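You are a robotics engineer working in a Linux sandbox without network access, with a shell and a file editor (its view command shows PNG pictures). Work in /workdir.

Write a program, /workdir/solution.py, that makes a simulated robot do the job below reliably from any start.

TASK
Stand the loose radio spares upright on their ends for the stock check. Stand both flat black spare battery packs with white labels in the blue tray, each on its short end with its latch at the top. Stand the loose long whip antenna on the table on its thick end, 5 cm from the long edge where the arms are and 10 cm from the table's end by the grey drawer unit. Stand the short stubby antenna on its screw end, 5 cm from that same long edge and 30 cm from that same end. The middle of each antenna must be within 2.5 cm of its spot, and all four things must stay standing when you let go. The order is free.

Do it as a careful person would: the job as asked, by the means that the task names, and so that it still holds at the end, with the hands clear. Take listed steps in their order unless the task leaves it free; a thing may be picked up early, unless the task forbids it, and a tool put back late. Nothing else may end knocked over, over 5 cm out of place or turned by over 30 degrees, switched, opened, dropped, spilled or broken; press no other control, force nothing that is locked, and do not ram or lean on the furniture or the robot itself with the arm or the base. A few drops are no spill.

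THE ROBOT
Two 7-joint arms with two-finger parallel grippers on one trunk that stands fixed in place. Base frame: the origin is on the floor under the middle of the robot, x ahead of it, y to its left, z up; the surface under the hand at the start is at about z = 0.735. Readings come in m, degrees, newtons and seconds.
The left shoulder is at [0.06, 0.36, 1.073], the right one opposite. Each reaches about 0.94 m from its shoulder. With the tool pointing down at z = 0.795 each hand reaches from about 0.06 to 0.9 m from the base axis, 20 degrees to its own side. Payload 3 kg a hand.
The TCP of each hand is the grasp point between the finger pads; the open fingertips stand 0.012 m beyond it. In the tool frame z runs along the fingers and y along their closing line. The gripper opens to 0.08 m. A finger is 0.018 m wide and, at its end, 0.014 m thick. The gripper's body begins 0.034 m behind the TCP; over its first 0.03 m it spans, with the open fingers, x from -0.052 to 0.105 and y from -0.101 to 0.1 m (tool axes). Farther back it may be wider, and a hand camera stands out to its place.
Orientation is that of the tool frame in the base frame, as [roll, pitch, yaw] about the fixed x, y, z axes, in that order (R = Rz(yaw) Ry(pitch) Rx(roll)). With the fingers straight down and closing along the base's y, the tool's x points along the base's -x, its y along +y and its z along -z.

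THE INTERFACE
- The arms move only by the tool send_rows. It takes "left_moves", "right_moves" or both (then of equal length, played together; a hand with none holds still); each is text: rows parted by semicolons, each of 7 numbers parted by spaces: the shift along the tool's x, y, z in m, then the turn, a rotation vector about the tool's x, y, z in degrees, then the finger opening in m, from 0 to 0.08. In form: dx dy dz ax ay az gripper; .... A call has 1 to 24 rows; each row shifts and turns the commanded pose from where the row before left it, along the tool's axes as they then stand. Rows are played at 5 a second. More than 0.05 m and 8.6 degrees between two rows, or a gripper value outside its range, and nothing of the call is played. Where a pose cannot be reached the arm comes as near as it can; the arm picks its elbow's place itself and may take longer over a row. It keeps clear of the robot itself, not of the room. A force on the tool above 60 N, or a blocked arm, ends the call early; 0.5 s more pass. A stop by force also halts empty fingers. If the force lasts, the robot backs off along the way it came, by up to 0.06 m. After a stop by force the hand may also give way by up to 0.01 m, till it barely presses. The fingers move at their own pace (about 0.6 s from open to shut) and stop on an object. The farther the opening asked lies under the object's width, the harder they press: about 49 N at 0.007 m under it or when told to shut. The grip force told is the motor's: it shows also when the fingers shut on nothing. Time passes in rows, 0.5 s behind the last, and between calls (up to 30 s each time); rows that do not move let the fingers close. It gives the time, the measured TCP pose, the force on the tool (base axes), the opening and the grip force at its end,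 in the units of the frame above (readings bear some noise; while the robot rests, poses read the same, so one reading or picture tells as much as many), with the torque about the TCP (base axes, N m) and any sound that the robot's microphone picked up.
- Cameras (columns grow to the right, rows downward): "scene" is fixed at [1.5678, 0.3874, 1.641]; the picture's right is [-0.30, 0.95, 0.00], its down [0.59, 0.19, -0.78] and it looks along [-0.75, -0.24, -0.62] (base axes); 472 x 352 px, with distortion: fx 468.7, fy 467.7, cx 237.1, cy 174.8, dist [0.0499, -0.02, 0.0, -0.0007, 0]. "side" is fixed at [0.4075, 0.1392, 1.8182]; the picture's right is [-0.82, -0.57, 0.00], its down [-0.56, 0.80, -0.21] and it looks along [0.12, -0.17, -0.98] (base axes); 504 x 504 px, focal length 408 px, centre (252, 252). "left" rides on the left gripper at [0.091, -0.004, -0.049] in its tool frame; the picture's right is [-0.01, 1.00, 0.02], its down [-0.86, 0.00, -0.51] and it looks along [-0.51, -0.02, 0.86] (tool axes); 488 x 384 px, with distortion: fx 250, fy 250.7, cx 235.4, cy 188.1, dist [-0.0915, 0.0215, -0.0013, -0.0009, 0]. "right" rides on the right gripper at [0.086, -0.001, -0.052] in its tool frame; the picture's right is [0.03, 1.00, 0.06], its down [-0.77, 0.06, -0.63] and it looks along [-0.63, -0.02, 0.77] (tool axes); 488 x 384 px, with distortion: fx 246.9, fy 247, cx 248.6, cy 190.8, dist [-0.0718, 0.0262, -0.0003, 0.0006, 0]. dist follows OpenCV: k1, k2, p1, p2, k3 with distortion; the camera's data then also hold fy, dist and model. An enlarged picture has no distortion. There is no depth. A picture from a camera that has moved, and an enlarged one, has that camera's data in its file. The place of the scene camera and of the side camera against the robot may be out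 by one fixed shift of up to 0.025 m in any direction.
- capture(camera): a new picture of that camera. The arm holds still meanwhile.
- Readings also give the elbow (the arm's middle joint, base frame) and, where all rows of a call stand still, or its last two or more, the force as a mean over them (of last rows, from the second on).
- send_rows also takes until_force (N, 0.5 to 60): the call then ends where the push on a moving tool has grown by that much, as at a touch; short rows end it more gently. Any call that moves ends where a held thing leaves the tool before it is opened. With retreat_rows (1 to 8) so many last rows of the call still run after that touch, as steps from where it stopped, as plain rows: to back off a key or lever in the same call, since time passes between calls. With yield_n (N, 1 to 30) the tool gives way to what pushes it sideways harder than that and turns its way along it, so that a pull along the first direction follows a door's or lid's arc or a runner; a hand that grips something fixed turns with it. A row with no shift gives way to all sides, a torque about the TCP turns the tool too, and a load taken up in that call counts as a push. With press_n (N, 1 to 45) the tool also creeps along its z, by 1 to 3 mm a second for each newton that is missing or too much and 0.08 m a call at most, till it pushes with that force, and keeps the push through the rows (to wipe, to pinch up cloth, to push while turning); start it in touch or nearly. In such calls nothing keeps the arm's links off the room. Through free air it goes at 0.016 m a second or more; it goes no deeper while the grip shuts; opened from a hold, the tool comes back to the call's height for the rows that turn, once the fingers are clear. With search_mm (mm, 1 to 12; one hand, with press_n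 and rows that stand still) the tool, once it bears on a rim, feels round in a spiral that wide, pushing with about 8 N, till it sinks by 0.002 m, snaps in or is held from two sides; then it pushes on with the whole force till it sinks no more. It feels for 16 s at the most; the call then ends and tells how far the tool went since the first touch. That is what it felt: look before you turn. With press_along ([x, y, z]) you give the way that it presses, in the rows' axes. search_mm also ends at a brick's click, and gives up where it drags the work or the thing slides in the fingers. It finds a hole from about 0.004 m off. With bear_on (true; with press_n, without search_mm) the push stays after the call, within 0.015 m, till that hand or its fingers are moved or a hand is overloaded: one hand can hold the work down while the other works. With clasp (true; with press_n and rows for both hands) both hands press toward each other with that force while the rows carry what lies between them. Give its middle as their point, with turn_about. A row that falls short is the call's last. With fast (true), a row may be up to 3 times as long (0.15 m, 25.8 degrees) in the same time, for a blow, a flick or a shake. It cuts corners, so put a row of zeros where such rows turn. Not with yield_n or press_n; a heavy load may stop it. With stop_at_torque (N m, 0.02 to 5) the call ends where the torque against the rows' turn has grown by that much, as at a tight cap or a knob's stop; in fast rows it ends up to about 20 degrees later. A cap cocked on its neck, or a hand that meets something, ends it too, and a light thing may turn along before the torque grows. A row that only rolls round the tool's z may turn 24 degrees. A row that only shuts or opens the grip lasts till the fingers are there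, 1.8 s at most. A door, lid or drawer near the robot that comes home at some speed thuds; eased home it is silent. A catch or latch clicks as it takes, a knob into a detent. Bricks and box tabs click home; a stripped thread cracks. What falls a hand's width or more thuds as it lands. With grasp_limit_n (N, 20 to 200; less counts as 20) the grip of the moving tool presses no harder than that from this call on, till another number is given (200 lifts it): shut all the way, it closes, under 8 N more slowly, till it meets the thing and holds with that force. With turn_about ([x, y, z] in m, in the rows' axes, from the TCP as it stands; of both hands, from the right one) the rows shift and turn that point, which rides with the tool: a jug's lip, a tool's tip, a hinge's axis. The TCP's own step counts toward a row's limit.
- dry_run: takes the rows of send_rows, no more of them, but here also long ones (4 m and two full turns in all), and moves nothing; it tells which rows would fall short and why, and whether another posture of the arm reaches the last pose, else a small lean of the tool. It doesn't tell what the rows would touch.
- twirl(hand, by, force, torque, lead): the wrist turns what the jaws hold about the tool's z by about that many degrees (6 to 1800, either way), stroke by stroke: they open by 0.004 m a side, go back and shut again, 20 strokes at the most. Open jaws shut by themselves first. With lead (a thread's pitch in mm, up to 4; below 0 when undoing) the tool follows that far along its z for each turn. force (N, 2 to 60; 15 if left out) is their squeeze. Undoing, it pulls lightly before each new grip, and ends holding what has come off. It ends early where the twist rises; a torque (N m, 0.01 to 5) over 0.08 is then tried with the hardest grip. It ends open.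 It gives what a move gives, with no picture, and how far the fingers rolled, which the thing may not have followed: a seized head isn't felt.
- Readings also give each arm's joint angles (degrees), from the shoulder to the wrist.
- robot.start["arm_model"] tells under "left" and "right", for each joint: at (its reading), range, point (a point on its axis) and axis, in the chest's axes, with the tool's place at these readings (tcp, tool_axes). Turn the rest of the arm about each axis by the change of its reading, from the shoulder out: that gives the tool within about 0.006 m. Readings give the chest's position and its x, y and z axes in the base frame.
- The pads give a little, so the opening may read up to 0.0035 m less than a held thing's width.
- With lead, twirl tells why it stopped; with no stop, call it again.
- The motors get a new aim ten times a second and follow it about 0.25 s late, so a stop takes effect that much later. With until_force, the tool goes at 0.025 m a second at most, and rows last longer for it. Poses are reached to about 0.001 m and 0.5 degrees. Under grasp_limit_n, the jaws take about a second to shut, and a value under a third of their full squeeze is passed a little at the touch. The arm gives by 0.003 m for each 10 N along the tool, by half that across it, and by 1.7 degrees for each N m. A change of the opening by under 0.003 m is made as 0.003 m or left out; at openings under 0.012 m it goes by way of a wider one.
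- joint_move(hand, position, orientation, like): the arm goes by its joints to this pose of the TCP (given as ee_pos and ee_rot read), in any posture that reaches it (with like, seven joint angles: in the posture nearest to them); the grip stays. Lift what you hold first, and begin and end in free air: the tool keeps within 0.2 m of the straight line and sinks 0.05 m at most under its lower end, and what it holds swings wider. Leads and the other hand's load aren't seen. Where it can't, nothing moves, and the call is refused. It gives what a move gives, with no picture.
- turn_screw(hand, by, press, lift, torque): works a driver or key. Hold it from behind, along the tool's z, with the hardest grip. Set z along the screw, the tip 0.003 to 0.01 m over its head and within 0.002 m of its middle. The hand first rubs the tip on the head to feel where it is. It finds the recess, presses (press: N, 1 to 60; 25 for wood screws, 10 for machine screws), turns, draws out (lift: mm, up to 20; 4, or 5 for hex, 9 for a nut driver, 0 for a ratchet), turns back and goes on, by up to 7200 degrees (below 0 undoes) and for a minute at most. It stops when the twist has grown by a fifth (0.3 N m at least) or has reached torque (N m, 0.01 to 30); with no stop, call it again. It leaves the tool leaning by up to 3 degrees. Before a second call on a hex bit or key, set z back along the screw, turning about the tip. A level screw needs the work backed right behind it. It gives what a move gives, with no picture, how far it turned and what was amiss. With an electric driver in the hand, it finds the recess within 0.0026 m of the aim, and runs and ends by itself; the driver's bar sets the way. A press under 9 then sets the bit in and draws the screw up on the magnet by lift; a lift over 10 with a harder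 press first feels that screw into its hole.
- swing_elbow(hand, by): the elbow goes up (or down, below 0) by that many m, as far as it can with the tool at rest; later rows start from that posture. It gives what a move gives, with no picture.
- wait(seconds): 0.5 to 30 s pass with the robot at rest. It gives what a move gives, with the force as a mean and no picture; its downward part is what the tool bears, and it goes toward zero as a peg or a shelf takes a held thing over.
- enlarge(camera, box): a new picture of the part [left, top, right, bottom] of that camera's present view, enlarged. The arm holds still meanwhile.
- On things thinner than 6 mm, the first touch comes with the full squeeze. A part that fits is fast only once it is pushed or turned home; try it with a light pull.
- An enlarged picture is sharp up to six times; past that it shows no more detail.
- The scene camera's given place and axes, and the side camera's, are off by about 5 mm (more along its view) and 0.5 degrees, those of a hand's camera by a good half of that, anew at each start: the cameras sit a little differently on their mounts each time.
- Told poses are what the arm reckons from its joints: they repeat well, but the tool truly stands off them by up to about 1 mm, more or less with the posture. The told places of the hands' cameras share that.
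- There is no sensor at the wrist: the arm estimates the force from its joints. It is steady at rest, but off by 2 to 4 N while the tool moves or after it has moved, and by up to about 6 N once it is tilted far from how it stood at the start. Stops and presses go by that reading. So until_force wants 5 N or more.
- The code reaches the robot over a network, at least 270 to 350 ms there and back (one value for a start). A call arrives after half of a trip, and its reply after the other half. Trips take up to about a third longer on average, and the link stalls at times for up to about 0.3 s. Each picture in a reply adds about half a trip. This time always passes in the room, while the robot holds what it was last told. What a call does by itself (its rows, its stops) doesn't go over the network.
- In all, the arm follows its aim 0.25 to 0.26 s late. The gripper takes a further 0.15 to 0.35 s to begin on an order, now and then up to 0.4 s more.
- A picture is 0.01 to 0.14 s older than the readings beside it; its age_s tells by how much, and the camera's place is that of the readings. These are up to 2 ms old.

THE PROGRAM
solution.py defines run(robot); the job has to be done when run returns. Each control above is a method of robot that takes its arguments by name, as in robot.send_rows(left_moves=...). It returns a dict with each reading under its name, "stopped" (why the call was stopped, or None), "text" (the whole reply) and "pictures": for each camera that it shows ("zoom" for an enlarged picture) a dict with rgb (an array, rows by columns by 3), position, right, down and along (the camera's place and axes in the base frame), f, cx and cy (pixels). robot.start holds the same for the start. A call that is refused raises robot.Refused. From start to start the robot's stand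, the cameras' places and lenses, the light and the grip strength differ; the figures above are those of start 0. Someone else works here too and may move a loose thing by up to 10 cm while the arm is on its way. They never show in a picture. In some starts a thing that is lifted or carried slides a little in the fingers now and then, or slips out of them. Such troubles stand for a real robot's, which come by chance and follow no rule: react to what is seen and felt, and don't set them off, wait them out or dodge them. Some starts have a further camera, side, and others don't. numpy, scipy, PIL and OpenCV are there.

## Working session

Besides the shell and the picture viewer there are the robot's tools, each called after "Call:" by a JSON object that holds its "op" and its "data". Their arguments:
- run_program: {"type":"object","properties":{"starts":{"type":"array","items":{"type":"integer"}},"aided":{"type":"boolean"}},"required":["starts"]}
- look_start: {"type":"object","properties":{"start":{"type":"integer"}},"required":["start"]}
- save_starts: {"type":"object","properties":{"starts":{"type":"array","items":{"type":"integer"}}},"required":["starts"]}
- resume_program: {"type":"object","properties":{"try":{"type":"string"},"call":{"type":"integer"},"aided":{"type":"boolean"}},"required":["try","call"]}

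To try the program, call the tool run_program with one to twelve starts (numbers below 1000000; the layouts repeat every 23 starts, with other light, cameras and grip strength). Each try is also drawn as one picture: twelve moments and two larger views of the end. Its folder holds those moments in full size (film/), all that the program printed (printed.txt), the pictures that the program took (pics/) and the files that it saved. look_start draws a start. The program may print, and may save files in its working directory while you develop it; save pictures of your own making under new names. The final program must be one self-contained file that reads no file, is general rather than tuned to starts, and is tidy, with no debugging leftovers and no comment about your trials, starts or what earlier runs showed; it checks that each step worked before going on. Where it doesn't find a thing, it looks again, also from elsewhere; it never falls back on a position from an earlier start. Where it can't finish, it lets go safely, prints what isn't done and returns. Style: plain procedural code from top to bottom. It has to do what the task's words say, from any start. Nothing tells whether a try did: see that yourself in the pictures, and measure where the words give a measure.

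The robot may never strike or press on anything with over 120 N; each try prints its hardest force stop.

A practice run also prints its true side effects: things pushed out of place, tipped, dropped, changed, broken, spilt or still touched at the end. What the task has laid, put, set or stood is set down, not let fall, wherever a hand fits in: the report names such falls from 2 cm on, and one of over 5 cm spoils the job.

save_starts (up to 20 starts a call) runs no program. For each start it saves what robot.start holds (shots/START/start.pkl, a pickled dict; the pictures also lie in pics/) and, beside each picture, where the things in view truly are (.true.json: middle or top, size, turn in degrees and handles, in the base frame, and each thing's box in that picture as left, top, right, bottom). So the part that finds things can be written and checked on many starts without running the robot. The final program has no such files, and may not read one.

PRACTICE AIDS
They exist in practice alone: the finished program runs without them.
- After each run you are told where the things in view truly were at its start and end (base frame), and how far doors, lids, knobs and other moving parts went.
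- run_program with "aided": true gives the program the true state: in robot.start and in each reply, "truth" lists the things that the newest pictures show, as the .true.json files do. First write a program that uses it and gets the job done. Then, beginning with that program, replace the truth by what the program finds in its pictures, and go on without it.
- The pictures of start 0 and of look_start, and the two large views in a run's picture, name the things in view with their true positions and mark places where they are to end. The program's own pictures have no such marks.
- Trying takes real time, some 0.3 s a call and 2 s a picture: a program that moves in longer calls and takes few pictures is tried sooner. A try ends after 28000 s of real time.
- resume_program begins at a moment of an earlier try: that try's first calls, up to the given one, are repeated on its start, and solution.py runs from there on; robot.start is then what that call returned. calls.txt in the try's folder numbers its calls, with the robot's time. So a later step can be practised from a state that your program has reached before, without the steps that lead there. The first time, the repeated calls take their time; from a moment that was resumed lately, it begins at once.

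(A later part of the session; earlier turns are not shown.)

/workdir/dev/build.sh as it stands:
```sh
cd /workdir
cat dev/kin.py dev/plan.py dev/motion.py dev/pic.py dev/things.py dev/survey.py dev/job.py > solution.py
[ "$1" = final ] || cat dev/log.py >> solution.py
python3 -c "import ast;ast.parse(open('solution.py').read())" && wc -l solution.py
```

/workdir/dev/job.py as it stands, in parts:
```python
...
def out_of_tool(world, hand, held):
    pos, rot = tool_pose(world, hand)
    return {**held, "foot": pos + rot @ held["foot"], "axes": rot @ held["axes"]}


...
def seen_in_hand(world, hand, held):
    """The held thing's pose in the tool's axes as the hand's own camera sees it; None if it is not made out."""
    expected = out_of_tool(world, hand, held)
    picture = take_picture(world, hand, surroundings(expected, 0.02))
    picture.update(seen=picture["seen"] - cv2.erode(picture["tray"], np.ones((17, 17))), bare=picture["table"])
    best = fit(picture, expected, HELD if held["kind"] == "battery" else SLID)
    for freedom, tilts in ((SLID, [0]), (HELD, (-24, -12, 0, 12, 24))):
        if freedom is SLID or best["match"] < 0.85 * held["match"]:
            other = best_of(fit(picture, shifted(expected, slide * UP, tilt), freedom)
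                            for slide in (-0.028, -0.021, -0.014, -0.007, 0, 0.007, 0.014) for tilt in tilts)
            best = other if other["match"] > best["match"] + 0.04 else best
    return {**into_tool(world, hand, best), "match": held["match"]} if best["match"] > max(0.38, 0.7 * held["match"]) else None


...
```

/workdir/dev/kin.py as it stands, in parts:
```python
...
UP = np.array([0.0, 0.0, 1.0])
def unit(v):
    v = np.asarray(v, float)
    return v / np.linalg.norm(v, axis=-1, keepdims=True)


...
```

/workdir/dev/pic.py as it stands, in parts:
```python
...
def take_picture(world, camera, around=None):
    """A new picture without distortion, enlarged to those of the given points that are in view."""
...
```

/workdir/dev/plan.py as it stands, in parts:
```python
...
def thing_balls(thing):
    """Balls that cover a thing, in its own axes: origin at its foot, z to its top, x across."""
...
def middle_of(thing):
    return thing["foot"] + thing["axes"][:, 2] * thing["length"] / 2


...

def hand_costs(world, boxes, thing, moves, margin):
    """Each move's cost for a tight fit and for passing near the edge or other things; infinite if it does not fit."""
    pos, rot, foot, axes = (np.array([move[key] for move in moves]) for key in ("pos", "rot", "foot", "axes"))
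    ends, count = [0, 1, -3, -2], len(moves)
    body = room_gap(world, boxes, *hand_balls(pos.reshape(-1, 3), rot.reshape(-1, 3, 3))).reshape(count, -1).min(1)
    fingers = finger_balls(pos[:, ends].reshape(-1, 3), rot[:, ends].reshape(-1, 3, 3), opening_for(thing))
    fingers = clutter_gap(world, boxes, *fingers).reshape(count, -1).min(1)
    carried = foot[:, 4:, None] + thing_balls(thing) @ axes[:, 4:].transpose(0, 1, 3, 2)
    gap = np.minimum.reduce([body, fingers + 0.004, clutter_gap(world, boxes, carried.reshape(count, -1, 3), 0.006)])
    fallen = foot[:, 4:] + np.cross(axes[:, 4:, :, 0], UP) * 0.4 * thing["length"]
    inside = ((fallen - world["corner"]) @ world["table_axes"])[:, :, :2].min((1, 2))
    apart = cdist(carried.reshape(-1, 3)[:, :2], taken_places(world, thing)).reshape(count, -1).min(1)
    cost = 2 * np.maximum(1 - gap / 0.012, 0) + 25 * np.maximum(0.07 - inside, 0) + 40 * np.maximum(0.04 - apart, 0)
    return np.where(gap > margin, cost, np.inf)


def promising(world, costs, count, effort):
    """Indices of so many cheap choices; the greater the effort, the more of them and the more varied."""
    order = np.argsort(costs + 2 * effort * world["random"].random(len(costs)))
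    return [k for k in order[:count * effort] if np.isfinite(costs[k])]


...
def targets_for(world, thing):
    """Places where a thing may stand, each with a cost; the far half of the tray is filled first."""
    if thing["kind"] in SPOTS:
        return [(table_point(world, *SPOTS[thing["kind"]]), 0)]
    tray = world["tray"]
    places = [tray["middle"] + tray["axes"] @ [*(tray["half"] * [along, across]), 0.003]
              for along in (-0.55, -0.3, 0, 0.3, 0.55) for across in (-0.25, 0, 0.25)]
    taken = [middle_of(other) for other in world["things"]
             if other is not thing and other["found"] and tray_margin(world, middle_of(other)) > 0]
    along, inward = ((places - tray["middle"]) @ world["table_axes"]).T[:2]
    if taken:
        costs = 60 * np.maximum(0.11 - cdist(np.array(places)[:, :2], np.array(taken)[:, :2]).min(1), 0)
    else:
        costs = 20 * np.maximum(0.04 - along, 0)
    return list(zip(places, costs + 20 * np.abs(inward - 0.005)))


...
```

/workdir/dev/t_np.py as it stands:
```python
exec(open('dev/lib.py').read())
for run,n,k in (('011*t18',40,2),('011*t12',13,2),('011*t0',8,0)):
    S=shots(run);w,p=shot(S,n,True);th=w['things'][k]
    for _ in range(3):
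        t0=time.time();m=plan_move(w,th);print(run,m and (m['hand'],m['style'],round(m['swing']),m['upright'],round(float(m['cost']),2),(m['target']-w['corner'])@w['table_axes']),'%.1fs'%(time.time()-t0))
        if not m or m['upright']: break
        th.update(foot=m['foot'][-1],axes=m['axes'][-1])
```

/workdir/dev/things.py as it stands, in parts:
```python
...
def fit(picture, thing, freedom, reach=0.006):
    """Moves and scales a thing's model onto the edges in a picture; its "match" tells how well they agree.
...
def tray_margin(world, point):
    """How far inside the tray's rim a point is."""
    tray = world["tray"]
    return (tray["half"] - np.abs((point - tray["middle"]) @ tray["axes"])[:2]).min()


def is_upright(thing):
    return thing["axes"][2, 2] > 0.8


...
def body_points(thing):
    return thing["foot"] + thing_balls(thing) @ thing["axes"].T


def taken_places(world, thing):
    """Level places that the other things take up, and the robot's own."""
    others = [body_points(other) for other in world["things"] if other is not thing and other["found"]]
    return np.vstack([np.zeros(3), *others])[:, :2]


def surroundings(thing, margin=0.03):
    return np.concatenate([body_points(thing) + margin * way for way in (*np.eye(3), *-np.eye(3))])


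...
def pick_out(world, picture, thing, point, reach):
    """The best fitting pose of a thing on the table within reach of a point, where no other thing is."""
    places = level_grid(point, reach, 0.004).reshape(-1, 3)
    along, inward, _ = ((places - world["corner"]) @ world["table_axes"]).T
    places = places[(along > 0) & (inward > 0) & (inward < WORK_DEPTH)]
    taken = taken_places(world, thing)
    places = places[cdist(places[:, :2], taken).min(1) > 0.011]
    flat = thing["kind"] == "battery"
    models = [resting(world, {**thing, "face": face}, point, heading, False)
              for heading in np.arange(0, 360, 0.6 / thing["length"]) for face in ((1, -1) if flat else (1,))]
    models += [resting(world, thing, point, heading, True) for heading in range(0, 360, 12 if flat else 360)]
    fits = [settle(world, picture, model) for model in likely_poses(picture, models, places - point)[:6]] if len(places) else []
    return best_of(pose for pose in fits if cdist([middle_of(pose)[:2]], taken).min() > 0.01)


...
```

Call:
{"op": "run_program", "data": {"starts": [2,12,18]}}

```text
start 2: the program ran to its end; ended at 553 s after 301 calls; force stops 0; side effects: none; picture: runs/012_start2/film.png
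truly, at the start (base frame, m): whip antenna middle [0.419, -0.228, 0.74], turned -50.0 degrees; long table front strip top [0.773, 0.156, 0.734], turned -140.0 degrees; stubby antenna middle [0.564, -0.139, 0.742], turned -140.0 degrees; spare battery middle [0.723, -0.001, 0.742], turned -140.0 degrees; spares tray floor top [0.797, 0.235, 0.737], turned -50.0 degrees; spare battery middle [0.653, -0.074, 0.742], turned -140.0 degrees; desk charger middle [0.647, -0.252, 0.766], turned -140.0 degrees; charger lead plug middle [0.764, -0.226, 0.803], turned -140.0 degrees; charger lead plug middle [0.582, -0.343, 0.74], turned -147.0 degrees; desk charger middle [0.746, -0.168, 0.766], turned -140.0 degrees; charger lead middle [0.69, -0.412, 0.742]; spare battery three latch middle [0.681, -0.106, 0.736], turned to -0.0 degrees (shut 0.0, open 25.0); charger lead middle [0.84, -0.266, 0.774]; whip antenna middle [0.686, -0.563, 0.987], turned -140.0 degrees; right mains adaptor middle [0.813, -0.447, 0.8], turned -140.0 degrees; radio twenty-one channel knob middle [0.658, -0.58, 0.885], turned to 0.0 degrees (shut 0.0, open 200.0)
truly, at the end (base frame, m): whip antenna middle [0.28, -0.154, 0.845], turned -132.0 degrees; long table front strip top [0.773, 0.156, 0.734], turned -140.0 degrees; stubby antenna middle [0.435, -0.025, 0.783], turned 170.0 degrees; spare battery middle [0.818, 0.286, 0.774], turned -150.0 degrees; spares tray floor top [0.797, 0.235, 0.737], turned -50.0 degrees; spare battery middle [0.738, 0.194, 0.774], turned -30.0 degrees; whip antenna middle [0.686, -0.563, 0.987], turned -140.0 degrees; radio twenty-one volume knob middle [0.64, -0.599, 0.883], turned to 0.0 degrees (shut 0.0, open 240.0); radio twenty-one channel knob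 middle [0.658, -0.58, 0.885], turned to 0.0 degrees (shut 0.0, open 200.0); radio twenty-one talk button middle [0.642, -0.597, 0.817], slid to -0.0 (shut 0.0, open 0.002)
truly, parts that move: spare battery three latch turns from 0 (shut) to 25 (open) degrees: -0 at the start, -0 to -0 on the way, -0 at the end; radio twenty-one channel knob turns from 0 (shut) to 200 (open) degrees: 0 at the start, 0 to 0 on the way, 0 at the end; spare battery one latch turns from 0 (shut) to 25 (open) degrees: -0 at the start, -0 to -0 on the way, -0 at the end; radio twenty-one volume knob turns from 0 (shut) to 240 (open) degrees: 0 at the start, 0 to 0 on the way, 0 at the end; erase key slides from 0 (shut) to 2 (open) mm: -0 at the start, -0 to -0 on the way, -0 at the end; load key slides from 0 (shut) to 2 (open) mm: -0 at the start, -0 to -0 on the way, -0 at the end; read key slides from 0 (shut) to 2 (open) mm: -0 at the start, -0 to -0 on the way, -0 at the end; storage key slides from 0 (shut) to 2 (open) mm: -0 at the start, -0 to -0 on the way, -0 at the end

start 12: the program ran to its end; ended at 973 s after 586 calls; force stops 0; side effects: radio antenna on the floor; picture: runs/012_start12/film.png
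truly, at the start (base frame, m): whip antenna middle [0.438, 0.105, 0.718], turned -7.0 degrees; long table front strip top [0.434, 0.616, 0.712], turned -97.0 degrees; stubby antenna middle [0.482, 0.266, 0.719], turned -97.0 degrees; spare battery middle [0.503, 0.47, 0.719], turned -97.0 degrees; spares tray floor top [0.399, 0.689, 0.715], turned -7.0 degrees; spare battery middle [0.502, 0.372, 0.719], turned -97.0 degrees; charger lead plug middle [0.624, 0.155, 0.717], turned -90.0 degrees; radio twenty-one emergency button middle [0.838, 0.031, 0.851], slid to -0.0 (shut 0.0, open 0.001); radio twenty-one channel knob middle [0.843, 0.014, 0.859], turned to 0.0 degrees (shut 0.0, open 200.0); radio twenty-one volume knob middle [0.843, -0.012, 0.857], turned to 0.0 degrees (shut 0.0, open 240.0); whip antenna middle [0.852, 0.044, 0.959], turned -97.0 degrees; desk charger middle [0.616, 0.241, 0.743], turned -97.0 degrees; radio twenty-one talk button middle [0.844, -0.01, 0.793], slid to -0.0 (shut 0.0, open 0.001); radio middle [0.854, 0.014, 0.781], turned -97.0 degrees; spare battery one latch middle [0.545, 0.465, 0.714], turned to -0.0 degrees (shut 0.0, open 25.0); spare battery three latch middle [0.543, 0.367, 0.714], turned to -0.0 degrees (shut 0.0, open 25.0)
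truly, at the end (base frame, m): whip antenna middle [0.294, 0.075, 0.82], turned -73.0 degrees; long table front strip top [0.434, 0.616, 0.712], turned -97.0 degrees; stubby antenna middle [0.163, 0.209, 0.001], turned 63.0 degrees; spare battery middle [0.38, 0.768, 0.751], turned -90.0 degrees; spares tray floor top [0.399, 0.689, 0.715], turned -7.0 degrees; spare battery middle [0.37, 0.653, 0.751], turned -97.0 degrees; spare battery three latch middle [0.375, 0.652, 0.792], turned to -0.0 degrees (shut 0.0, open 25.0)
truly, parts that move: radio twenty-one emergency button slides from 0 (shut) to 1 (open) mm: -0 at the start, -0 to -0 on the way, -0 at the end; radio twenty-one channel knob turns from 0 (shut) to 200 (open) degrees: 0 at the start, 0 to 0 on the way, 0 at the end; radio twenty-one volume knob turns from 0 (shut) to 240 (open) degrees: 0 at the start, 0 to 0 on the way, 0 at the end; radio twenty-one talk button slides from 0 (shut) to 1 (open) mm: -0 at the start, -0 to -0 on the way, -0 at the end; spare battery one latch turns from 0 (shut) to 25 (open) degrees: -0 at the start, -0 to -0 on the way, -0 at the end; spare battery three latch turns from 0 (shut) to 25 (open) degrees: -0 at the start, -0 to -0 on the way, -0 at the end; erase key slides from 0 (shut) to 2 (open) mm: -0 at the start, -0 to -0 on the way, -0 at the end; load key slides from 0 (shut) to 2 (open) mm: -0 at the start, -0 to -0 on the way, -0 at the end
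Not done: the stubby antenna is not seen standing in its place.

start 18: the program ran to its end; ended at 509 s after 282 calls; force stops 0; side effects: none; picture: runs/012_start18/film.png
truly, at the start (base frame, m): whip antenna middle [0.425, 0.116, 0.741], turned -5.0 degrees; long table front strip top [0.411, 0.639, 0.735], turned -95.0 degrees; stubby antenna middle [0.466, 0.282, 0.743], turned -95.0 degrees; spare battery middle [0.484, 0.492, 0.742], turned -95.0 degrees; spares tray floor top [0.372, 0.713, 0.738], turned -5.0 degrees; spare battery middle [0.484, 0.391, 0.742], turned -95.0 degrees; radio twenty-one volume knob middle [0.842, 0.005, 0.883], turned to 0.0 degrees (shut 0.0, open 240.0); erase key middle [0.575, 0.547, 0.768], slid to -0.0 (shut 0.0, open 0.002); whip antenna middle [0.849, 0.063, 0.986], turned -95.0 degrees; spare battery one latch middle [0.526, 0.488, 0.737], turned to -0.0 degrees (shut 0.0, open 25.0); load key middle [0.58, 0.593, 0.768], slid to -0.0 (shut 0.0, open 0.002); radio twenty-one talk button middle [0.842, 0.008, 0.818], slid to -0.0 (shut 0.0, open 0.002); radio middle [0.852, 0.033, 0.805], turned -95.0 degrees; read key middle [0.584, 0.639, 0.768], slid to -0.0 (shut 0.0, open 0.002); spare battery three latch middle [0.526, 0.387, 0.737], turned to -0.0 degrees (shut 0.0, open 25.0); charger lead plug middle [0.692, 0.212, 0.741], turned -123.0 degrees
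truly, at the end (base frame, m): whip antenna middle [0.275, 0.074, 0.845], turned -89.0 degrees; long table front strip top [0.411, 0.639, 0.735], turned -95.0 degrees; stubby antenna middle [0.293, 0.278, 0.783], turned 10.0 degrees; spare battery middle [0.355, 0.76, 0.775], turned -117.0 degrees; spares tray floor top [0.372, 0.713, 0.738], turned -5.0 degrees; spare battery middle [0.361, 0.636, 0.775], turned 30.0 degrees; spare battery three latch middle [0.359, 0.641, 0.817], turned to -0.0 degrees (shut 0.0, open 25.0); spare battery one latch middle [0.36, 0.758, 0.817], turned to -0.0 degrees (shut 0.0, open 25.0)
truly, parts that move: radio twenty-one volume knob turns from 0 (shut) to 240 (open) degrees: 0 at the start, 0 to 0 on the way, 0 at the end; erase key slides from 0 (shut) to 2 (open) mm: -0 at the start, -0 to -0 on the way, -0 at the end; spare battery one latch turns from 0 (shut) to 25 (open) degrees: -0 at the start, -0 to -0 on the way, -0 at the end; load key slides from 0 (shut) to 2 (open) mm: -0 at the start, -0 to -0 on the way, -0 at the end; radio twenty-one talk button slides from 0 (shut) to 2 (open) mm: -0 at the start, -0 to -0 on the way, -0 at the end; read key slides from 0 (shut) to 2 (open) mm: -0 at the start, -0 to -0 on the way, -0 at the end; spare battery three latch turns from 0 (shut) to 25 (open) degrees: -0 at the start, -0 to -0 on the way, -0 at the end; power bar switch turns from -10 (shut) to 10 (open) degrees: 10 at the start, 10 to 10 on the way, 10 at the end
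```

```bash
cd /workdir && python3 dev/brief.py '012*'
```

```text
012_start12 survey 
  #7 b@0.52,0.21,90 L0.45/15/1 lay c1.6 
  #11 b@0.50,0.10,113 L0.62/35/1 UP c1.7 SLIP NOPLAN NUDGE 
  #20 b@0.67,0.08,113 L0.62/25/1 UP c3.3 own(5,-1.3,0.1) blind#26 
  #27 b@0.42,0.22,90 L0.45/0/1 lay c1.9 moved#29 nograsp 
  #32 b@0.45,0.14,91 L0.62/25/1 UP c3.0 blind#38 
  #39 s@0.31,0.21,90 R0.45/0/1 lay c2.0 
  #43 s@0.22,0.11,113 R0.7/15/-1 UP c4.3 blind#48 blind#49 obs 
  #51 w@0.15,0.19,1 L0.45/0/-1 UP c2.6 SLIP 
  #58 w@0.22,0.07,11 R0.3/0/1 lay c0.7 
  #62 w@0.14,0.16,114 R0.45/12/-1 UP c2.0 SLIP 
  #67 w@0.14,0.16,111 R0.45/12/-1 UP c2.0 SLIP 
  #72 w@0.12,0.15,92 R0.45/12/-1 UP c1.9 own(-16,0.0,0.0) own(21,-0.1,-0.1) unseen#84 survey NOPLAN NUDGE unseen#101 unseen#104 unseen#106 unseen#107 unseen#109 unseen#111 survey 
  #119 s@0.11,0.05,83 t0 L0.7/15/-1 UP c5.1 GIVEUP replan 
  #122 s-@0.10,0.05,-142 t0 L0.7/15/-1 UP c6.3 unseen#125 replan NOPLAN NUDGE survey NOPLAN NUDGE unseen#146 unseen#149 unseen#151 unseen#153 unseen#155 
  END t973.1 b(0.799,0.052,t0) b(0.686,0.054,t0) s(0.850,0.337,t91) w(0.105,0.052,t0)
012_start18 survey 
  #7 b@0.53,0.22,90 L0.45/15/1 lay c2.2 SLIP 
  #13 b@0.52,0.16,111 L0.62/35/1 UP c1.9 blind#19 
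  #20 b@0.43,0.23,91 L0.3/0/1 lay c2.7 
  #26 b@0.43,0.16,-6 L0.78/45/1 UP c2.6 
  #33 s@0.32,0.22,90 R0.45/-30/-1 lay c2.7 
  #37 s@0.22,0.11,-155 R0.55/15/-1 UP c5.1 SLIP 
  #42 s@0.24,0.09,-146 R0.7/15/-1 UP c5.2 blind#47 blind#48 obs 
  #50 w@0.15,0.20,1 L0.45/0/-1 UP c2.7 own(-7,0.0,0.0) obs 
  END t508.9 b(0.784,0.068,t0) b(0.661,0.084,t0) s(0.303,0.047,t0) w(0.100,0.052,t0)
012_start2 survey 
  #7 b@0.54,0.22,90 L0.45/0/1 lay c0.3 replan 
  #10 b@0.52,0.16,89 R0.45/0/-1 lay c1.1 
  #14 b@0.35,0.10,160 L0.62/35/1 UP c1.9 
  #21 b@0.43,0.23,90 R0.3/0/1 lay c1.1 
  #27 b@0.35,0.10,-20 L0.78/45/1 UP c2.2 
  #34 s@0.33,0.22,90 L0.45/0/1 lay c0.5 
  #38 s@0.50,0.10,160 L0.7/42/1 UP c1.9 obs side(0,2.8,0.0) obs 
  #50 w@0.16,0.20,0 L0.45/0/-1 UP c2.2 SLIP 
  #57 w@0.17,0.16,51 L0.33/12/-1 UP c2.3 own(-41,0.1,0.3) own(7,0.0,0.1) obs 
  END t552.8 b(0.795,0.055,t0) b(0.678,0.076,t0) s(0.307,0.052,t0) w(0.104,0.053,t0)
```

View /workdir/runs/012_start12/film.png

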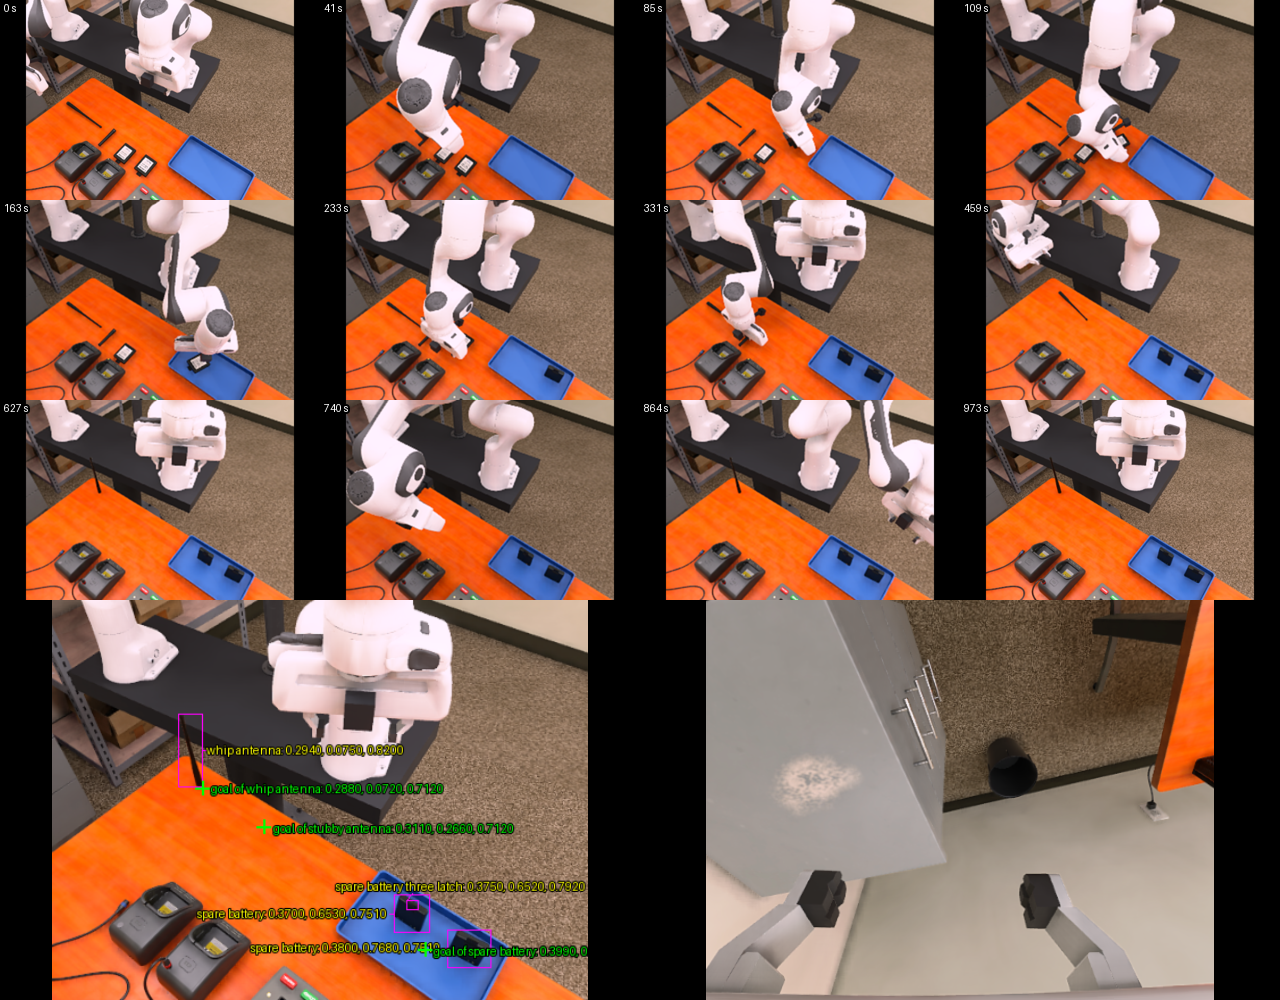

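```bash
cd /workdir && awk '/\.pic 43 /,/\.pic 100 /' runs/012_start12/log.txt | cut -c1-190 | grep -v still_there
```

```text
 347.7     .pic 43 right x2.2
 347.7     =look_for right (stubby [0.221 0.114 0.007] h113 t91.0 f1 m0.91 ) -> True
 347.7   =let_go -> None
 347.7 =make -> None
 347.7 =plan_move (stubby [0.221 0.114 0.007] h113 t91.0 f1 m0.91 ) -> <right (0.7, 15, -1) sw60 up1 c4.3 to[0.3  0.05 0.  ]>
 347.7 make (stubby [0.221 0.114 0.007] h113 t91.0 f1 m0.91 ) <right (0.7, 15, -1) sw60 up1 c4.3 to[0.3  0.05 0.  ]>
 362.3   .pic 44 right x2.2
 362.3   =look_for right (stubby [0.219 0.111 0.007] h113 t91.0 f1 m0.90 ) -> True
 362.3   =approach (stubby [0.219 0.111 0.007] h113 t91.0 f1 m0.90 ) <right (0.7, 15, -1) sw60 up1 c4.3 to[0.3  0.05 0.  ]> -> <right (0.7, 15, -1) sw60 up1 c0.0 to[0.3  0.05 0.  ]>
 362.3   grasp (stubby [0.219 0.111 0.007] h113 t91.0 f1 m0.90 ) <right (0.7, 15, -1) sw60 up1 c0.0 to[0.3  0.05 0.  ]>
 367.2     .pic 45 right x0.9
 372.9     .stop right [0.211 0.128 0.014] [0.4, 0.6, 1.1] w 0.0417 6  row 9 (right hand): touch; the commanded pose now lies on the row's line, as far along as the tool got
 373.9     .pic 46 right x0.9
 376.2   =grasp -> True
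 376.2   .pic 47 right x2.7
 383.5   stand_plumb (stubby [0.219 0.111 0.007] h113 t91.0 f1 m0.90 ) <right (0.7, 15, -1) sw60 up1 c0.0 to[0.3  0.05 0.  ]> (held grip[-0.     0.008  0.063] lean14.6 yaw-0.0)
 383.5     .pic 48 right x2.9
 383.5     =seen_in_hand right (held grip[-0.     0.008  0.063] lean14.6 yaw-0.0) -> None
 391.3     .stop right [0.295 0.044 0.063] [-3.6, 1.5, 2.5] w 0.0116 6  row 12 (right hand): touch; the commanded pose now lies on the row's line, as far along as the tool got
 393.1     .stop right [0.295 0.044 0.063] [-3.6, 1.7, 2.2] w 0.0116 6  row 5 (right hand): touch; the commanded pose now lies on the row's line, as far along as the tool got
 393.1     =touch_down right 0.0174 0 -> True
 393.1     .pic 49 right x2.9
 393.1     =seen_in_hand right (held grip[-0.     0.008  0.063] lean14.6 yaw-0.0) -> None
 403.6     =look_at . 0.42 45 . right -> left
 403.6     .pic 50 left x4.8
 403.6     =seen_from_side right (held grip[-0.     0.008  0.063] lean14.6 yaw-0.0) -> (held grip[-0.     0.008  0.063] lean14.8 yaw-0.0)
 403.6   =stand_plumb -> (held grip[-0.     0.008  0.063] lean14.8 yaw-0.0)
 403.6   let_go right (stubby [0.3   0.05  0.045] h54 t0.4 f1 m0.90 ) (held grip[-0.     0.008  0.063] lean14.8 yaw-0.0)
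 420.4     .pic 51 right x3.8
 420.4     =look_for right (stubby [0.298 0.052 0.046] h54 t0.0 f1 m0.85 ) -> True
 420.4   =let_go -> None
 420.4 =make -> None
 420.4 =plan_move (whip [0.146 0.186 0.006] h1 t91.0 f1 m0.89 ) -> <left (0.45, 0, -1) sw0 up1 c2.6 to[0.1  0.05 0.  ]>
 420.4 make (whip [0.146 0.186 0.006] h1 t91.0 f1 m0.89 ) <left (0.45, 0, -1) sw0 up1 c2.6 to[0.1  0.05 0.  ]>
 432.5   .pic 52 left x1.0
 432.5   =look_for left (whip [0.157 0.187 0.006] h1 t91.0 f1 m0.88 ) -> True
 432.5   =approach (whip [0.157 0.187 0.006] h1 t91.0 f1 m0.88 ) <left (0.45, 0, -1) sw0 up1 c2.6 to[0.1  0.05 0.  ]> -> <left (0.45, 0, -1) sw0 up1 c0.0 to[0.1  0.05 0.  ]>
 432.5   grasp (whip [0.157 0.187 0.006] h1 t91.0 f1 m0.88 ) <left (0.45, 0, -1) sw0 up1 c0.0 to[0.1  0.05 0.  ]>
 437.4     .pic 53 left x0.9
 442.4     .stop left [0.146 0.187 0.012] [0.2, 0.5, 2.7] w 0.0418 6  row 7 (left hand): touch; the commanded pose now lies on the row's line, as far along as the tool got
 443.5     .pic 54 left x0.9
 445.7   =grasp -> True
 445.7   .pic 55 left x0.9
 452.7   .stop left [0.101 0.05  0.125] [2.1, -0.1, -1.7] w 0.0 None  row 1 (left hand): the held thing left the tool; the commanded pose is now the measured one
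 452.7   let_go left (whip [0.157 0.186 0.006] h1 t91.0 f1 m0.76 ) (held grip[-0.002  0.007  0.099] lean-0.1 yaw0.5)
 460.8     .pic 56 left x0.9
 460.8     .pic 57 left x0.9
 460.8     .pic 58 left x2.0
 460.8     =look_for left (whip [0.219 0.073 0.006] h11 t91.0 f1 m0.87 ) -> True
 460.8   =let_go -> None
 460.8 =make -> None
 460.8 =plan_move (whip [0.219 0.073 0.006] h11 t91.0 f1 m0.87 ) -> <right (0.3, 0, 1) sw-102 up0 c0.7 to[0.183 0.06  0.008]>
 460.8 make (whip [0.219 0.073 0.006] h11 t91.0 f1 m0.87 ) <right (0.3, 0, 1) sw-102 up0 c0.7 to[0.183 0.06  0.008]>
 475.6   .pic 59 right x1.2
 475.6   =look_for right (whip [0.214 0.073 0.006] h11 t91.0 f1 m0.90 ) -> True
 475.6   =approach (whip [0.214 0.073 0.006] h11 t91.0 f1 m0.90 ) <right (0.3, 0, 1) sw-102 up0 c0.7 to[0.183 0.06  0.008]> -> <right (0.3, 0, 1) sw-102 up0 c0.0 to[0.183 0.06  0.008]>
 475.6   grasp (whip [0.214 0.073 0.006] h11 t91.0 f1 m0.90 ) <right (0.3, 0, 1) sw-102 up0 c0.0 to[0.183 0.06  0.008]>
 480.5     .pic 60 right x0.9
 486.0     .stop right [0.173 0.066 0.012] [-1.7, -0.2, -0.6] w 0.0417 6  row 9 (right hand): touch; the commanded pose now lies on the row's line, as far along as the tool got
 487.0     .pic 61 right x0.9
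 489.1   =grasp -> True
 501.6   .stop right [0.158 0.118 0.013] [-0.5, -0.1, -0.2] w 0.0128 6  row 9 (right hand): touch; the commanded pose now lies on the row's line, as far along as the tool got
 501.6   let_go right (whip [0.214 0.073 0.006] h11 t91.0 f1 m0.90 ) (held grip[-0.001  0.006  0.062] lean-0.1 yaw0.1)
 508.8     .pic 62 right x1.3
 508.8     =look_for right (whip [0.143 0.157 0.006] h114 t91.0 f1 m0.89 ) -> True
 508.8   =let_go -> None
 508.8 =make -> None
 508.8 =plan_move (whip [0.143 0.157 0.006] h114 t91.0 f1 m0.89 ) -> <right (0.45, 12, -1) sw30 up1 c2.0 to[0.1  0.05 0.  ]>
 508.8 make (whip [0.143 0.157 0.006] h114 t91.0 f1 m0.89 ) <right (0.45, 12, -1) sw30 up1 c2.0 to[0.1  0.05 0.  ]>
 518.9   .pic 63 right x1.3
 518.9   =look_for right (whip [0.14  0.158 0.006] h114 t91.0 f1 m0.85 ) -> True
 518.9   =approach (whip [0.14  0.158 0.006] h114 t91.0 f1 m0.85 ) <right (0.45, 12, -1) sw30 up1 c2.0 to[0.1  0.05 0.  ]> -> <right (0.45, 12, -1) sw30 up1 c0.0 to[0.1  0.05 0.  ]>
 518.9   grasp (whip [0.14  0.158 0.006] h114 t91.0 f1 m0.85 ) <right (0.45, 12, -1) sw30 up1 c0.0 to[0.1  0.05 0.  ]>
 523.9     .pic 64 right x0.9
 529.3     .stop right [0.144 0.148 0.014] [0.0, 0.8, -0.4] w 0.0418 6  row 8 (right hand): touch; the commanded pose now lies on the row's line, as far along as the tool got
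 530.3     .pic 65 right x0.9
 532.4   =grasp -> True
 532.4   .pic 66 right x0.9
 534.4   .stop right [0.135 0.149 0.04 ] [0.1, 1.2, -0.3] w 0.0 None  row 5 (right hand): the held thing left the tool; the commanded pose is now the measured one
 534.4   let_go right (whip [0.138 0.157 0.006] h113 t91.0 f1 m0.43 ) (held grip[0.002 0.008 0.098] lean11.9 yaw-0.3)
 541.9     .pic 67 right x1.4
 541.9     =look_for right (whip [0.135 0.158 0.006] h111 t91.0 f1 m0.88 ) -> True
 541.9   =let_go -> None
 541.9 =make -> None
 541.9 =plan_move (whip [0.135 0.158 0.006] h111 t91.0 f1 m0.88 ) -> <right (0.45, 12, -1) sw30 up1 c2.0 to[0.1  0.05 0.  ]>
 541.9 make (whip [0.135 0.158 0.006] h111 t91.0 f1 m0.88 ) <right (0.45, 12, -1) sw30 up1 c2.0 to[0.1  0.05 0.  ]>
 545.3   .pic 68 right x1.3
 545.3   =look_for right (whip [0.134 0.16  0.006] h111 t91.0 f1 m0.85 ) -> True
 545.3   =approach (whip [0.134 0.16  0.006] h111 t91.0 f1 m0.85 ) <right (0.45, 12, -1) sw30 up1 c2.0 to[0.1  0.05 0.  ]> -> <right (0.45, 12, -1) sw30 up1 c0.0 to[0.1  0.05 0.  ]>
 545.3   grasp (whip [0.134 0.16  0.006] h111 t91.0 f1 m0.85 ) <right (0.45, 12, -1) sw30 up1 c0.0 to[0.1  0.05 0.  ]>
 550.2     .pic 69 right x0.9
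 555.8     .stop right [0.138 0.15  0.014] [-0.1, 0.2, 0.4] w 0.042 6  row 8 (right hand): touch; the commanded pose now lies on the row's line, as far along as the tool got
 556.8     .pic 70 right x0.9
 559.0   =grasp -> True
 559.0   .pic 71 right x0.9
 562.6   .stop right [0.12  0.136 0.081] [-1.8, 1.3, -1.3] w 0.0 None  row 12 (right hand): the held thing left the tool; the commanded pose is now the measured one
 562.6   let_go right (whip [0.131 0.159 0.006] h111 t91.0 f1 m0.43 ) (held grip[0.003 0.009 0.099] lean11.9 yaw-0.6)
 570.2     .pic 72 right x1.3
 570.2     =look_for right (whip [0.12  0.152 0.006] h92 t91.0 f1 m0.83 ) -> True
 570.2   =let_go -> None
 570.2 =make -> None
 570.2 =plan_move (whip [0.12  0.152 0.006] h92 t91.0 f1 m0.83 ) -> <right (0.45, 12, -1) sw0 up1 c1.9 to[0.1  0.05 0.  ]>
 570.2 make (whip [0.12  0.152 0.006] h92 t91.0 f1 m0.83 ) <right (0.45, 12, -1) sw0 up1 c1.9 to[0.1  0.05 0.  ]>
 574.2   .pic 73 right x1.3
 574.2   =look_for right (whip [0.119 0.159 0.006] h92 t91.0 f1 m0.85 ) -> True
 574.2   =approach (whip [0.119 0.159 0.006] h92 t91.0 f1 m0.85 ) <right (0.45, 12, -1) sw0 up1 c1.9 to[0.1  0.05 0.  ]> -> <right (0.45, 12, -1) sw0 up1 c0.0 to[0.1  0.05 0.  ]>
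 574.2   grasp (whip [0.119 0.159 0.006] h92 t91.0 f1 m0.85 ) <right (0.45, 12, -1) sw0 up1 c0.0 to[0.1  0.05 0.  ]>
 579.2     .pic 74 right x0.9
 584.7     .stop right [0.119 0.149 0.014] [-1.0, 0.3, 0.3] w 0.042 6  row 8 (right hand): touch; the commanded pose now lies on the row's line, as far along as the tool got
 585.7     .pic 75 right x0.9
 588.0   =grasp -> True
 588.0   .pic 76 right x0.9
 595.1   stand_plumb (whip [0.117 0.159 0.006] h91 t91.0 f1 m0.50 ) <right (0.45, 12, -1) sw0 up1 c0.0 to[0.1  0.05 0.  ]> (held grip[0.002 0.008 0.098] lean12.0 yaw0.0)
 595.1     .pic 77 right x1.0
 595.1     =seen_in_hand right (held grip[0.002 0.008 0.098] lean12.0 yaw0.0) -> (held grip[0.002 0.009 0.082] lean12.0 yaw0.0)
 600.1     .stop right [0.103 0.042 0.099] [-6.1, -0.7, 0.6] w 0.0083 7  row 13 (right hand): touch; the commanded pose now lies on the row's line, as far along as the tool got
 601.7     .stop right [0.103 0.042 0.099] [-5.9, -0.5, 0.1] w 0.0083 6  row 4 (right hand): touch; the commanded pose now lies on the row's line, as far along as the tool got
 601.7     =touch_down right 0.0290 0 -> True
 601.7     .pic 78 right x0.9
 601.7     =seen_in_hand right (held grip[0.002 0.009 0.082] lean12.0 yaw0.0) -> (held grip[0.002 0.009 0.103] lean11.9 yaw-0.1)
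 601.7     .pic 79 scene x4.2
 601.7     =seen_from_side right (held grip[0.002 0.009 0.103] lean11.9 yaw-0.1) -> (held grip[0.002 0.009 0.103] lean11.7 yaw-0.1)
 601.7   =stand_plumb -> (held grip[0.002 0.009 0.103] lean11.7 yaw-0.1)
 601.7   let_go right (whip [0.1   0.05  0.105] h92 t0.1 f1 m0.50 ) (held grip[0.002 0.009 0.103] lean11.7 yaw-0.1)
 610.6     .pic 80 right x1.2
 610.6     =look_for right (whip [0.1   0.051 0.108] h92 t0.0 f1 m0.85 ) -> True
 610.6   =let_go -> None
 610.6 =make -> None
 620.2 =look_at . 0.4 0 -> left
 620.2 .pic 81 left x0.9
 620.2 find (whip [0.1   0.051 0.108] h92 t0.0 f1 m0.85 )
 629.6   =look_at . 0.3 35 . -> right
 629.6   .pic 82 right x2.7
 629.6   =look_for right (whip [0.103 0.048 0.109] h92 t0.0 f1 m0.86 ) None -> True
 629.6 =find -> True
 629.6 find (stubby [0.298 0.052 0.046] h54 t0.0 f1 m0.85 )
 634.9   =look_at . 0.3 35 . -> right
 634.9   .pic 83 right x5.0
 634.9   .pic 84 right x0.9
 634.9   =look_for right (stubby [0.298 0.052 0.046] h54 t0.0 f1 m0.85 LOST) None -> False
 644.7   =look_at . 0.3 0 -> left
 644.7   .pic 85 left x5.9
 644.7   .pic 86 left x0.9
 644.7   .pic 87 left x4.0
 644.7   =look_for left (stubby [0.063 0.045 0.007] h-178 t91.0 f1 m0.64 ) None -> True
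 644.7 =find -> True
 644.7 find (battery [0.683 0.066 0.037] h91 t0.0 f1 m0.83 )
 653.8   =look_at . 0.3 35 . -> left
 653.8   .pic 88 left x3.9
 653.8   .pic 89 left x0.9
 653.8   .pic 90 left x3.9
 653.8   =look_for left (battery [0.686 0.054 0.039] h90 t0.0 f1 m0.82 ) None -> True
 653.8 =find -> True
 653.8 find (battery [0.8   0.061 0.037] h84 t0.0 f1 m0.84 )
 658.3   =look_at . 0.3 35 . -> left
 658.3   .pic 91 left x4.5
 658.3   =look_for left (battery [0.799 0.052 0.039] h83 t0.0 f1 m0.84 ) None -> True
 658.3 =find -> True
 658.3 survey
 669.1   =look_at . 0.36 0 -> right
 669.1   .pic 92 right x0.9
 678.6   =look_at . 0.36 0 -> left
 678.6   .pic 93 left x0.9
 687.9   =look_at . 0.36 25 . -> left
 687.9   .pic 94 left x0.9
 693.5   =look_at . 0.4 0 -> left
 693.5   .pic 95 left x0.9
 693.5   corner [ 0.232 -0.021  0.712] 83.3 tray [0.725 0.078 0.   ] [0.135 0.083]
 693.5 =survey -> None
 693.5 =plan_move (stubby [0.063 0.045 0.007] h-178 t91.0 f1 m0.64 ) -> None
 693.5 slide_clear (stubby [0.063 0.045 0.007] h-178 t91.0 f1 m0.64 )
 693.5 =slide_clear -> False
 701.8 =look_at . 0.4 0 -> left
 701.8 .pic 96 left x0.9
 701.8 find (whip [0.103 0.048 0.109] h92 t0.0 f1 m0.86 )
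 707.6   =look_at . 0.3 35 . -> left
 707.6   .pic 97 left x2.4
 707.6   .pic 98 left x0.9
 707.6   =look_for left (whip [0.105 0.052 0.109] h92 t0.0 f1 m0.70 ) None -> True
 707.6 =find -> True
 707.6 find (stubby [0.063 0.045 0.007] h-178 t91.0 f1 m0.64 )
 711.7   =look_at . 0.3 35 . -> left
 711.7   .pic 99 left x4.8
 711.7   .pic 100 left x0.9
```

```bash
cd /workdir && cat > dev/slips.py <<'E'
import sys,re,glob
for pat in sys.argv[1:]:
  for d in sorted(glob.glob('runs/'+pat)):
    try: L=open(d+'/log.txt').read().split('\n')
    except: continue
    for i,l in enumerate(L):
        if ' make (' in l: mk=l
        if '=grasp -> True' in l: t0=float(l[:6]);ph='carry'
        if ' stand_plumb' in l: ph='plumb'
        if 'left the tool' in l:
            f=[x for x in L[i:] if '=look_for' in x and x.endswith('True')][:1]
            m=re.search(r'\((\w+) \[(.*?)\] h(\S+).*<(\w+) \((.*?)\) sw(\S+) up(\d).*to\[(.*?)\]',mk)
            print(d[5:],m[1][:4],'from',m[2][:12],'h',m[3],'sw',m[6],'up',m[7],ph,'tool',re.search(r'\[(.*?)\]',l)[1],'->',re.search(r'\[(.*?\] h\S+ t\S+ f\S+)',f[0])[1] if f else None)
E
python3 dev/slips.py '01*'
```

```text
011_start0 batt from 0.217 0.109  h 101 sw 0 up 1 carry tool 0.263 0.127 0.056 -> 0.22  0.11  0.007] h96 t90.0 f1
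011_start0 batt from 0.22  0.114  h -20 sw 0 up 1 carry tool 0.585 0.079 0.075 -> 0.532 0.096 0.007] h-6 t90.0 f1
011_start0 batt from 0.218 0.108  h -19 sw 0 up 1 carry tool 0.283 0.102 0.056 -> 0.222 0.115 0.007] h-25 t90.0 f1
011_start0 stub from 0.326 0.222  h 90 sw 19 up 0 carry tool 0.424 0.142 0.038 -> 0.426 0.162 0.007] h69 t91.0 f1
011_start12 batt from 0.514 0.211  h 90 sw 7 up 0 carry tool 0.425 0.175 0.041 -> 0.468 0.196 0.005] h73 t88.8 f1
011_start12 stub from 0.309 0.209  h 90 sw -113 up 0 carry tool 0.341 0.136 0.039 -> 0.336 0.141 0.007] h160 t91.0 f1
011_start12 whip from 0.146 0.186  h 1 sw 0 up 1 carry tool 0.154 0.165 0.04  -> 0.158 0.183 0.006] h0 t91.0 f1
011_start18 batt from 0.428 0.232  h 90 sw -24 up 0 carry tool 0.428 0.202 0.04  -> 0.422 0.225 0.007] h88 t90.0 f1
011_start2 stub from 0.327 0.221  h 90 sw -70 up 0 carry tool 0.349 0.117 0.039 -> 0.336 0.119 0.007] h135 t91.0 f1
011_start2 whip from 0.157 0.198  h 0 sw -60 up 1 carry tool 0.152 0.184 0.039 -> 0.165 0.194 0.006] h1 t91.0 f1
011_start22 batt from 0.219 0.111  h 105 sw 0 up 1 carry tool 0.406 0.117 0.056 -> 0.355 0.109 0.007] h107 t90.0 f1
011_start22 batt from 0.448 0.235  h 90 sw 105 up 0 carry tool 0.218 0.109 0.039 -> 0.236 0.115 0.007] h-5 t90.0 f1
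011_start22 stub from 0.499 0.099  h 106 sw 0 up 1 carry tool 0.433 0.118 0.041 -> 0.458 0.1   0.007] h108 t91.0 f1
011_start22 whip from 0.16  0.203  h 0 sw -60 up 1 carry tool 0.154 0.184 0.039 -> 0.168 0.195 0.006] h5 t91.0 f1
012_start12 batt from 0.499 0.097  h 113 sw 0 up 1 carry tool 0.666 0.098 0.063 -> 0.635 0.093 0.01 ] h114 t90.0 f1
012_start12 whip from 0.146 0.186  h 1 sw 0 up 1 carry tool 0.101 0.05  0.125 -> 0.219 0.073 0.006] h11 t91.0 f1
012_start12 whip from 0.143 0.157  h 114 sw 30 up 1 carry tool 0.135 0.149 0.04  -> 0.135 0.158 0.006] h111 t91.0 f1
012_start12 whip from 0.135 0.158  h 111 sw 30 up 1 carry tool 0.12  0.136 0.081 -> 0.12  0.152 0.006] h92 t91.0 f1
012_start18 batt from 0.528 0.222  h 90 sw -24 up 0 carry tool 0.51  0.131 0.041 -> 0.516 0.156 0.007] h111 t90.0 f1
012_start18 stub from 0.222 0.107  h -155 sw -90 up 1 carry tool 0.236 0.082 0.04  -> 0.236 0.092 0.007] h-146 t91.0 f1
012_start2 whip from 0.156 0.198  h 0 sw -60 up 1 carry tool 0.133 0.117 0.1   -> 0.165 0.164 0.006] h51 t91.0 f1
```

```bash
cd /workdir && python3 - <<'E'
s=open('dev/plan.py').read()
a=s.index('    fallen = foot[:, 4:]'); b=s.index('def promising')
s=s[:a]+'''    return np.where(gap > margin, 2 * np.maximum(1 - gap / 0.012, 0) + drop_costs(world, thing, foot[:, 4:], axes[:, 4:]), np.inf)


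'''+s[b:]
s=s.replace('''def hand_costs(world, boxes, thing, moves, margin):
    """Each move's cost for a tight fit and for passing near the edge or other things; infinite if it does not fit."""''','''def drop_costs(world, thing, foot, axes):
    """Each path's cost for the harm of a drop on the way: near the table's edge, or onto another thing."""
    across = axes[..., 0]
    flat = np.stack([across, 0 * across, np.cross(across, UP)], -2)
    weight = foot + 0.4 * thing["length"] * flat[:, :, 2]
    cost = 60 * np.maximum(0.07 - ((weight - world["corner"]) @ world["table_axes"])[:, :, :2].min((1, 2)), 0)
    fallen = (foot[:, :, None] + thing_balls(thing) @ flat).reshape(-1, 3)
    for other in other_things(world, thing):
        apart = cdist(fallen[:, :2], body_points(other)[:, :2]).reshape(len(foot), -1).min(1)
        cost += 50 * np.maximum((0.07 if is_upright(other) else 0.035) - apart, 0)
    return cost


def hand_costs(world, boxes, thing, moves, margin):
    """Each move's cost for a tight fit and for what a drop would do; infinite if it does not fit."""''')
s=s.replace('''    taken = [middle_of(other) for other in world["things"]
             if other is not thing and other["found"] and tray_margin(world, middle_of(other)) > 0]''','''    taken = [middle_of(other) for other in other_things(world, thing) if tray_margin(world, middle_of(other)) > 0]''')
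open('dev/plan.py','w').write(s)
s=open('dev/things.py').read()
a=s.index('def taken_places'); b=s.index('def surroundings')
s=s[:a]+'''def other_things(world, thing):
    return [other for other in world["things"] if other is not thing and other["found"]]


def in_line_with(picture, things, points):
    """Which of the points lie on a camera's line of sight to one of the things."""
    rays, hit = unit(points - picture["position"]), np.zeros(len(points), bool)
    for thing in things:
        apart = np.linalg.norm(np.cross(rays[:, None], body_points(thing) - picture["position"]), axis=2)
        hit |= apart.min(1) < (0.018 if is_upright(thing) else 0.01)
    return hit


'''+s[b:]
s=s.replace('''    taken = taken_places(world, thing)
    places = places[cdist(places[:, :2], taken).min(1) > 0.011]
''','''    others = other_things(world, thing)
    places = places[~in_line_with(picture, others, places)]
''')
s=s.replace('''if cdist([middle_of(pose)[:2]], taken).min() > 0.01)''','''if not in_line_with(picture, others, middle_of(pose)[None])[0])''')
open('dev/things.py','w').write(s)
s=open('dev/job.py').read()
s=s.replace('''None if it is not made out."""
    expected = out_of_tool(world, hand, held)
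    picture = take_picture(world, hand, surroundings(expected, 0.02))''','''None if it is not made out."""
    if held["kind"] != "battery" and held["axes"][0, 2] > 0:
        return None  # the fingers hide an antenna's foot when the camera is on the side of its top
    expected = out_of_tool(world, hand, held)
    picture = take_picture(world, hand, surroundings(expected, 0.02))''')
open('dev/job.py','w').write(s)
E
grep -n taken_places dev/*.py; python3 dev/t_np.py; sh dev/build.sh
```

```text
011*t18 ('right', (0.45, -30, -1), -144, False, 3.06, array([0.247, 0.148, 0.008])) 7.1s
011*t18 ('right', (0.55, 15, -1), -60, True, 7.11, array([0.3 , 0.05, 0.  ])) 7.5s
011*t12 None 7.4s
011*t0 ('left', (0.3, 0, 1), -71, False, 1.12, array([0.534, 0.088, 0.007])) 3.7s
011*t0 ('left', (0.62, 25, 1), 60, True, 2.45, array([0.788, 0.061, 0.003])) 1.8s
1376 solution.py
```

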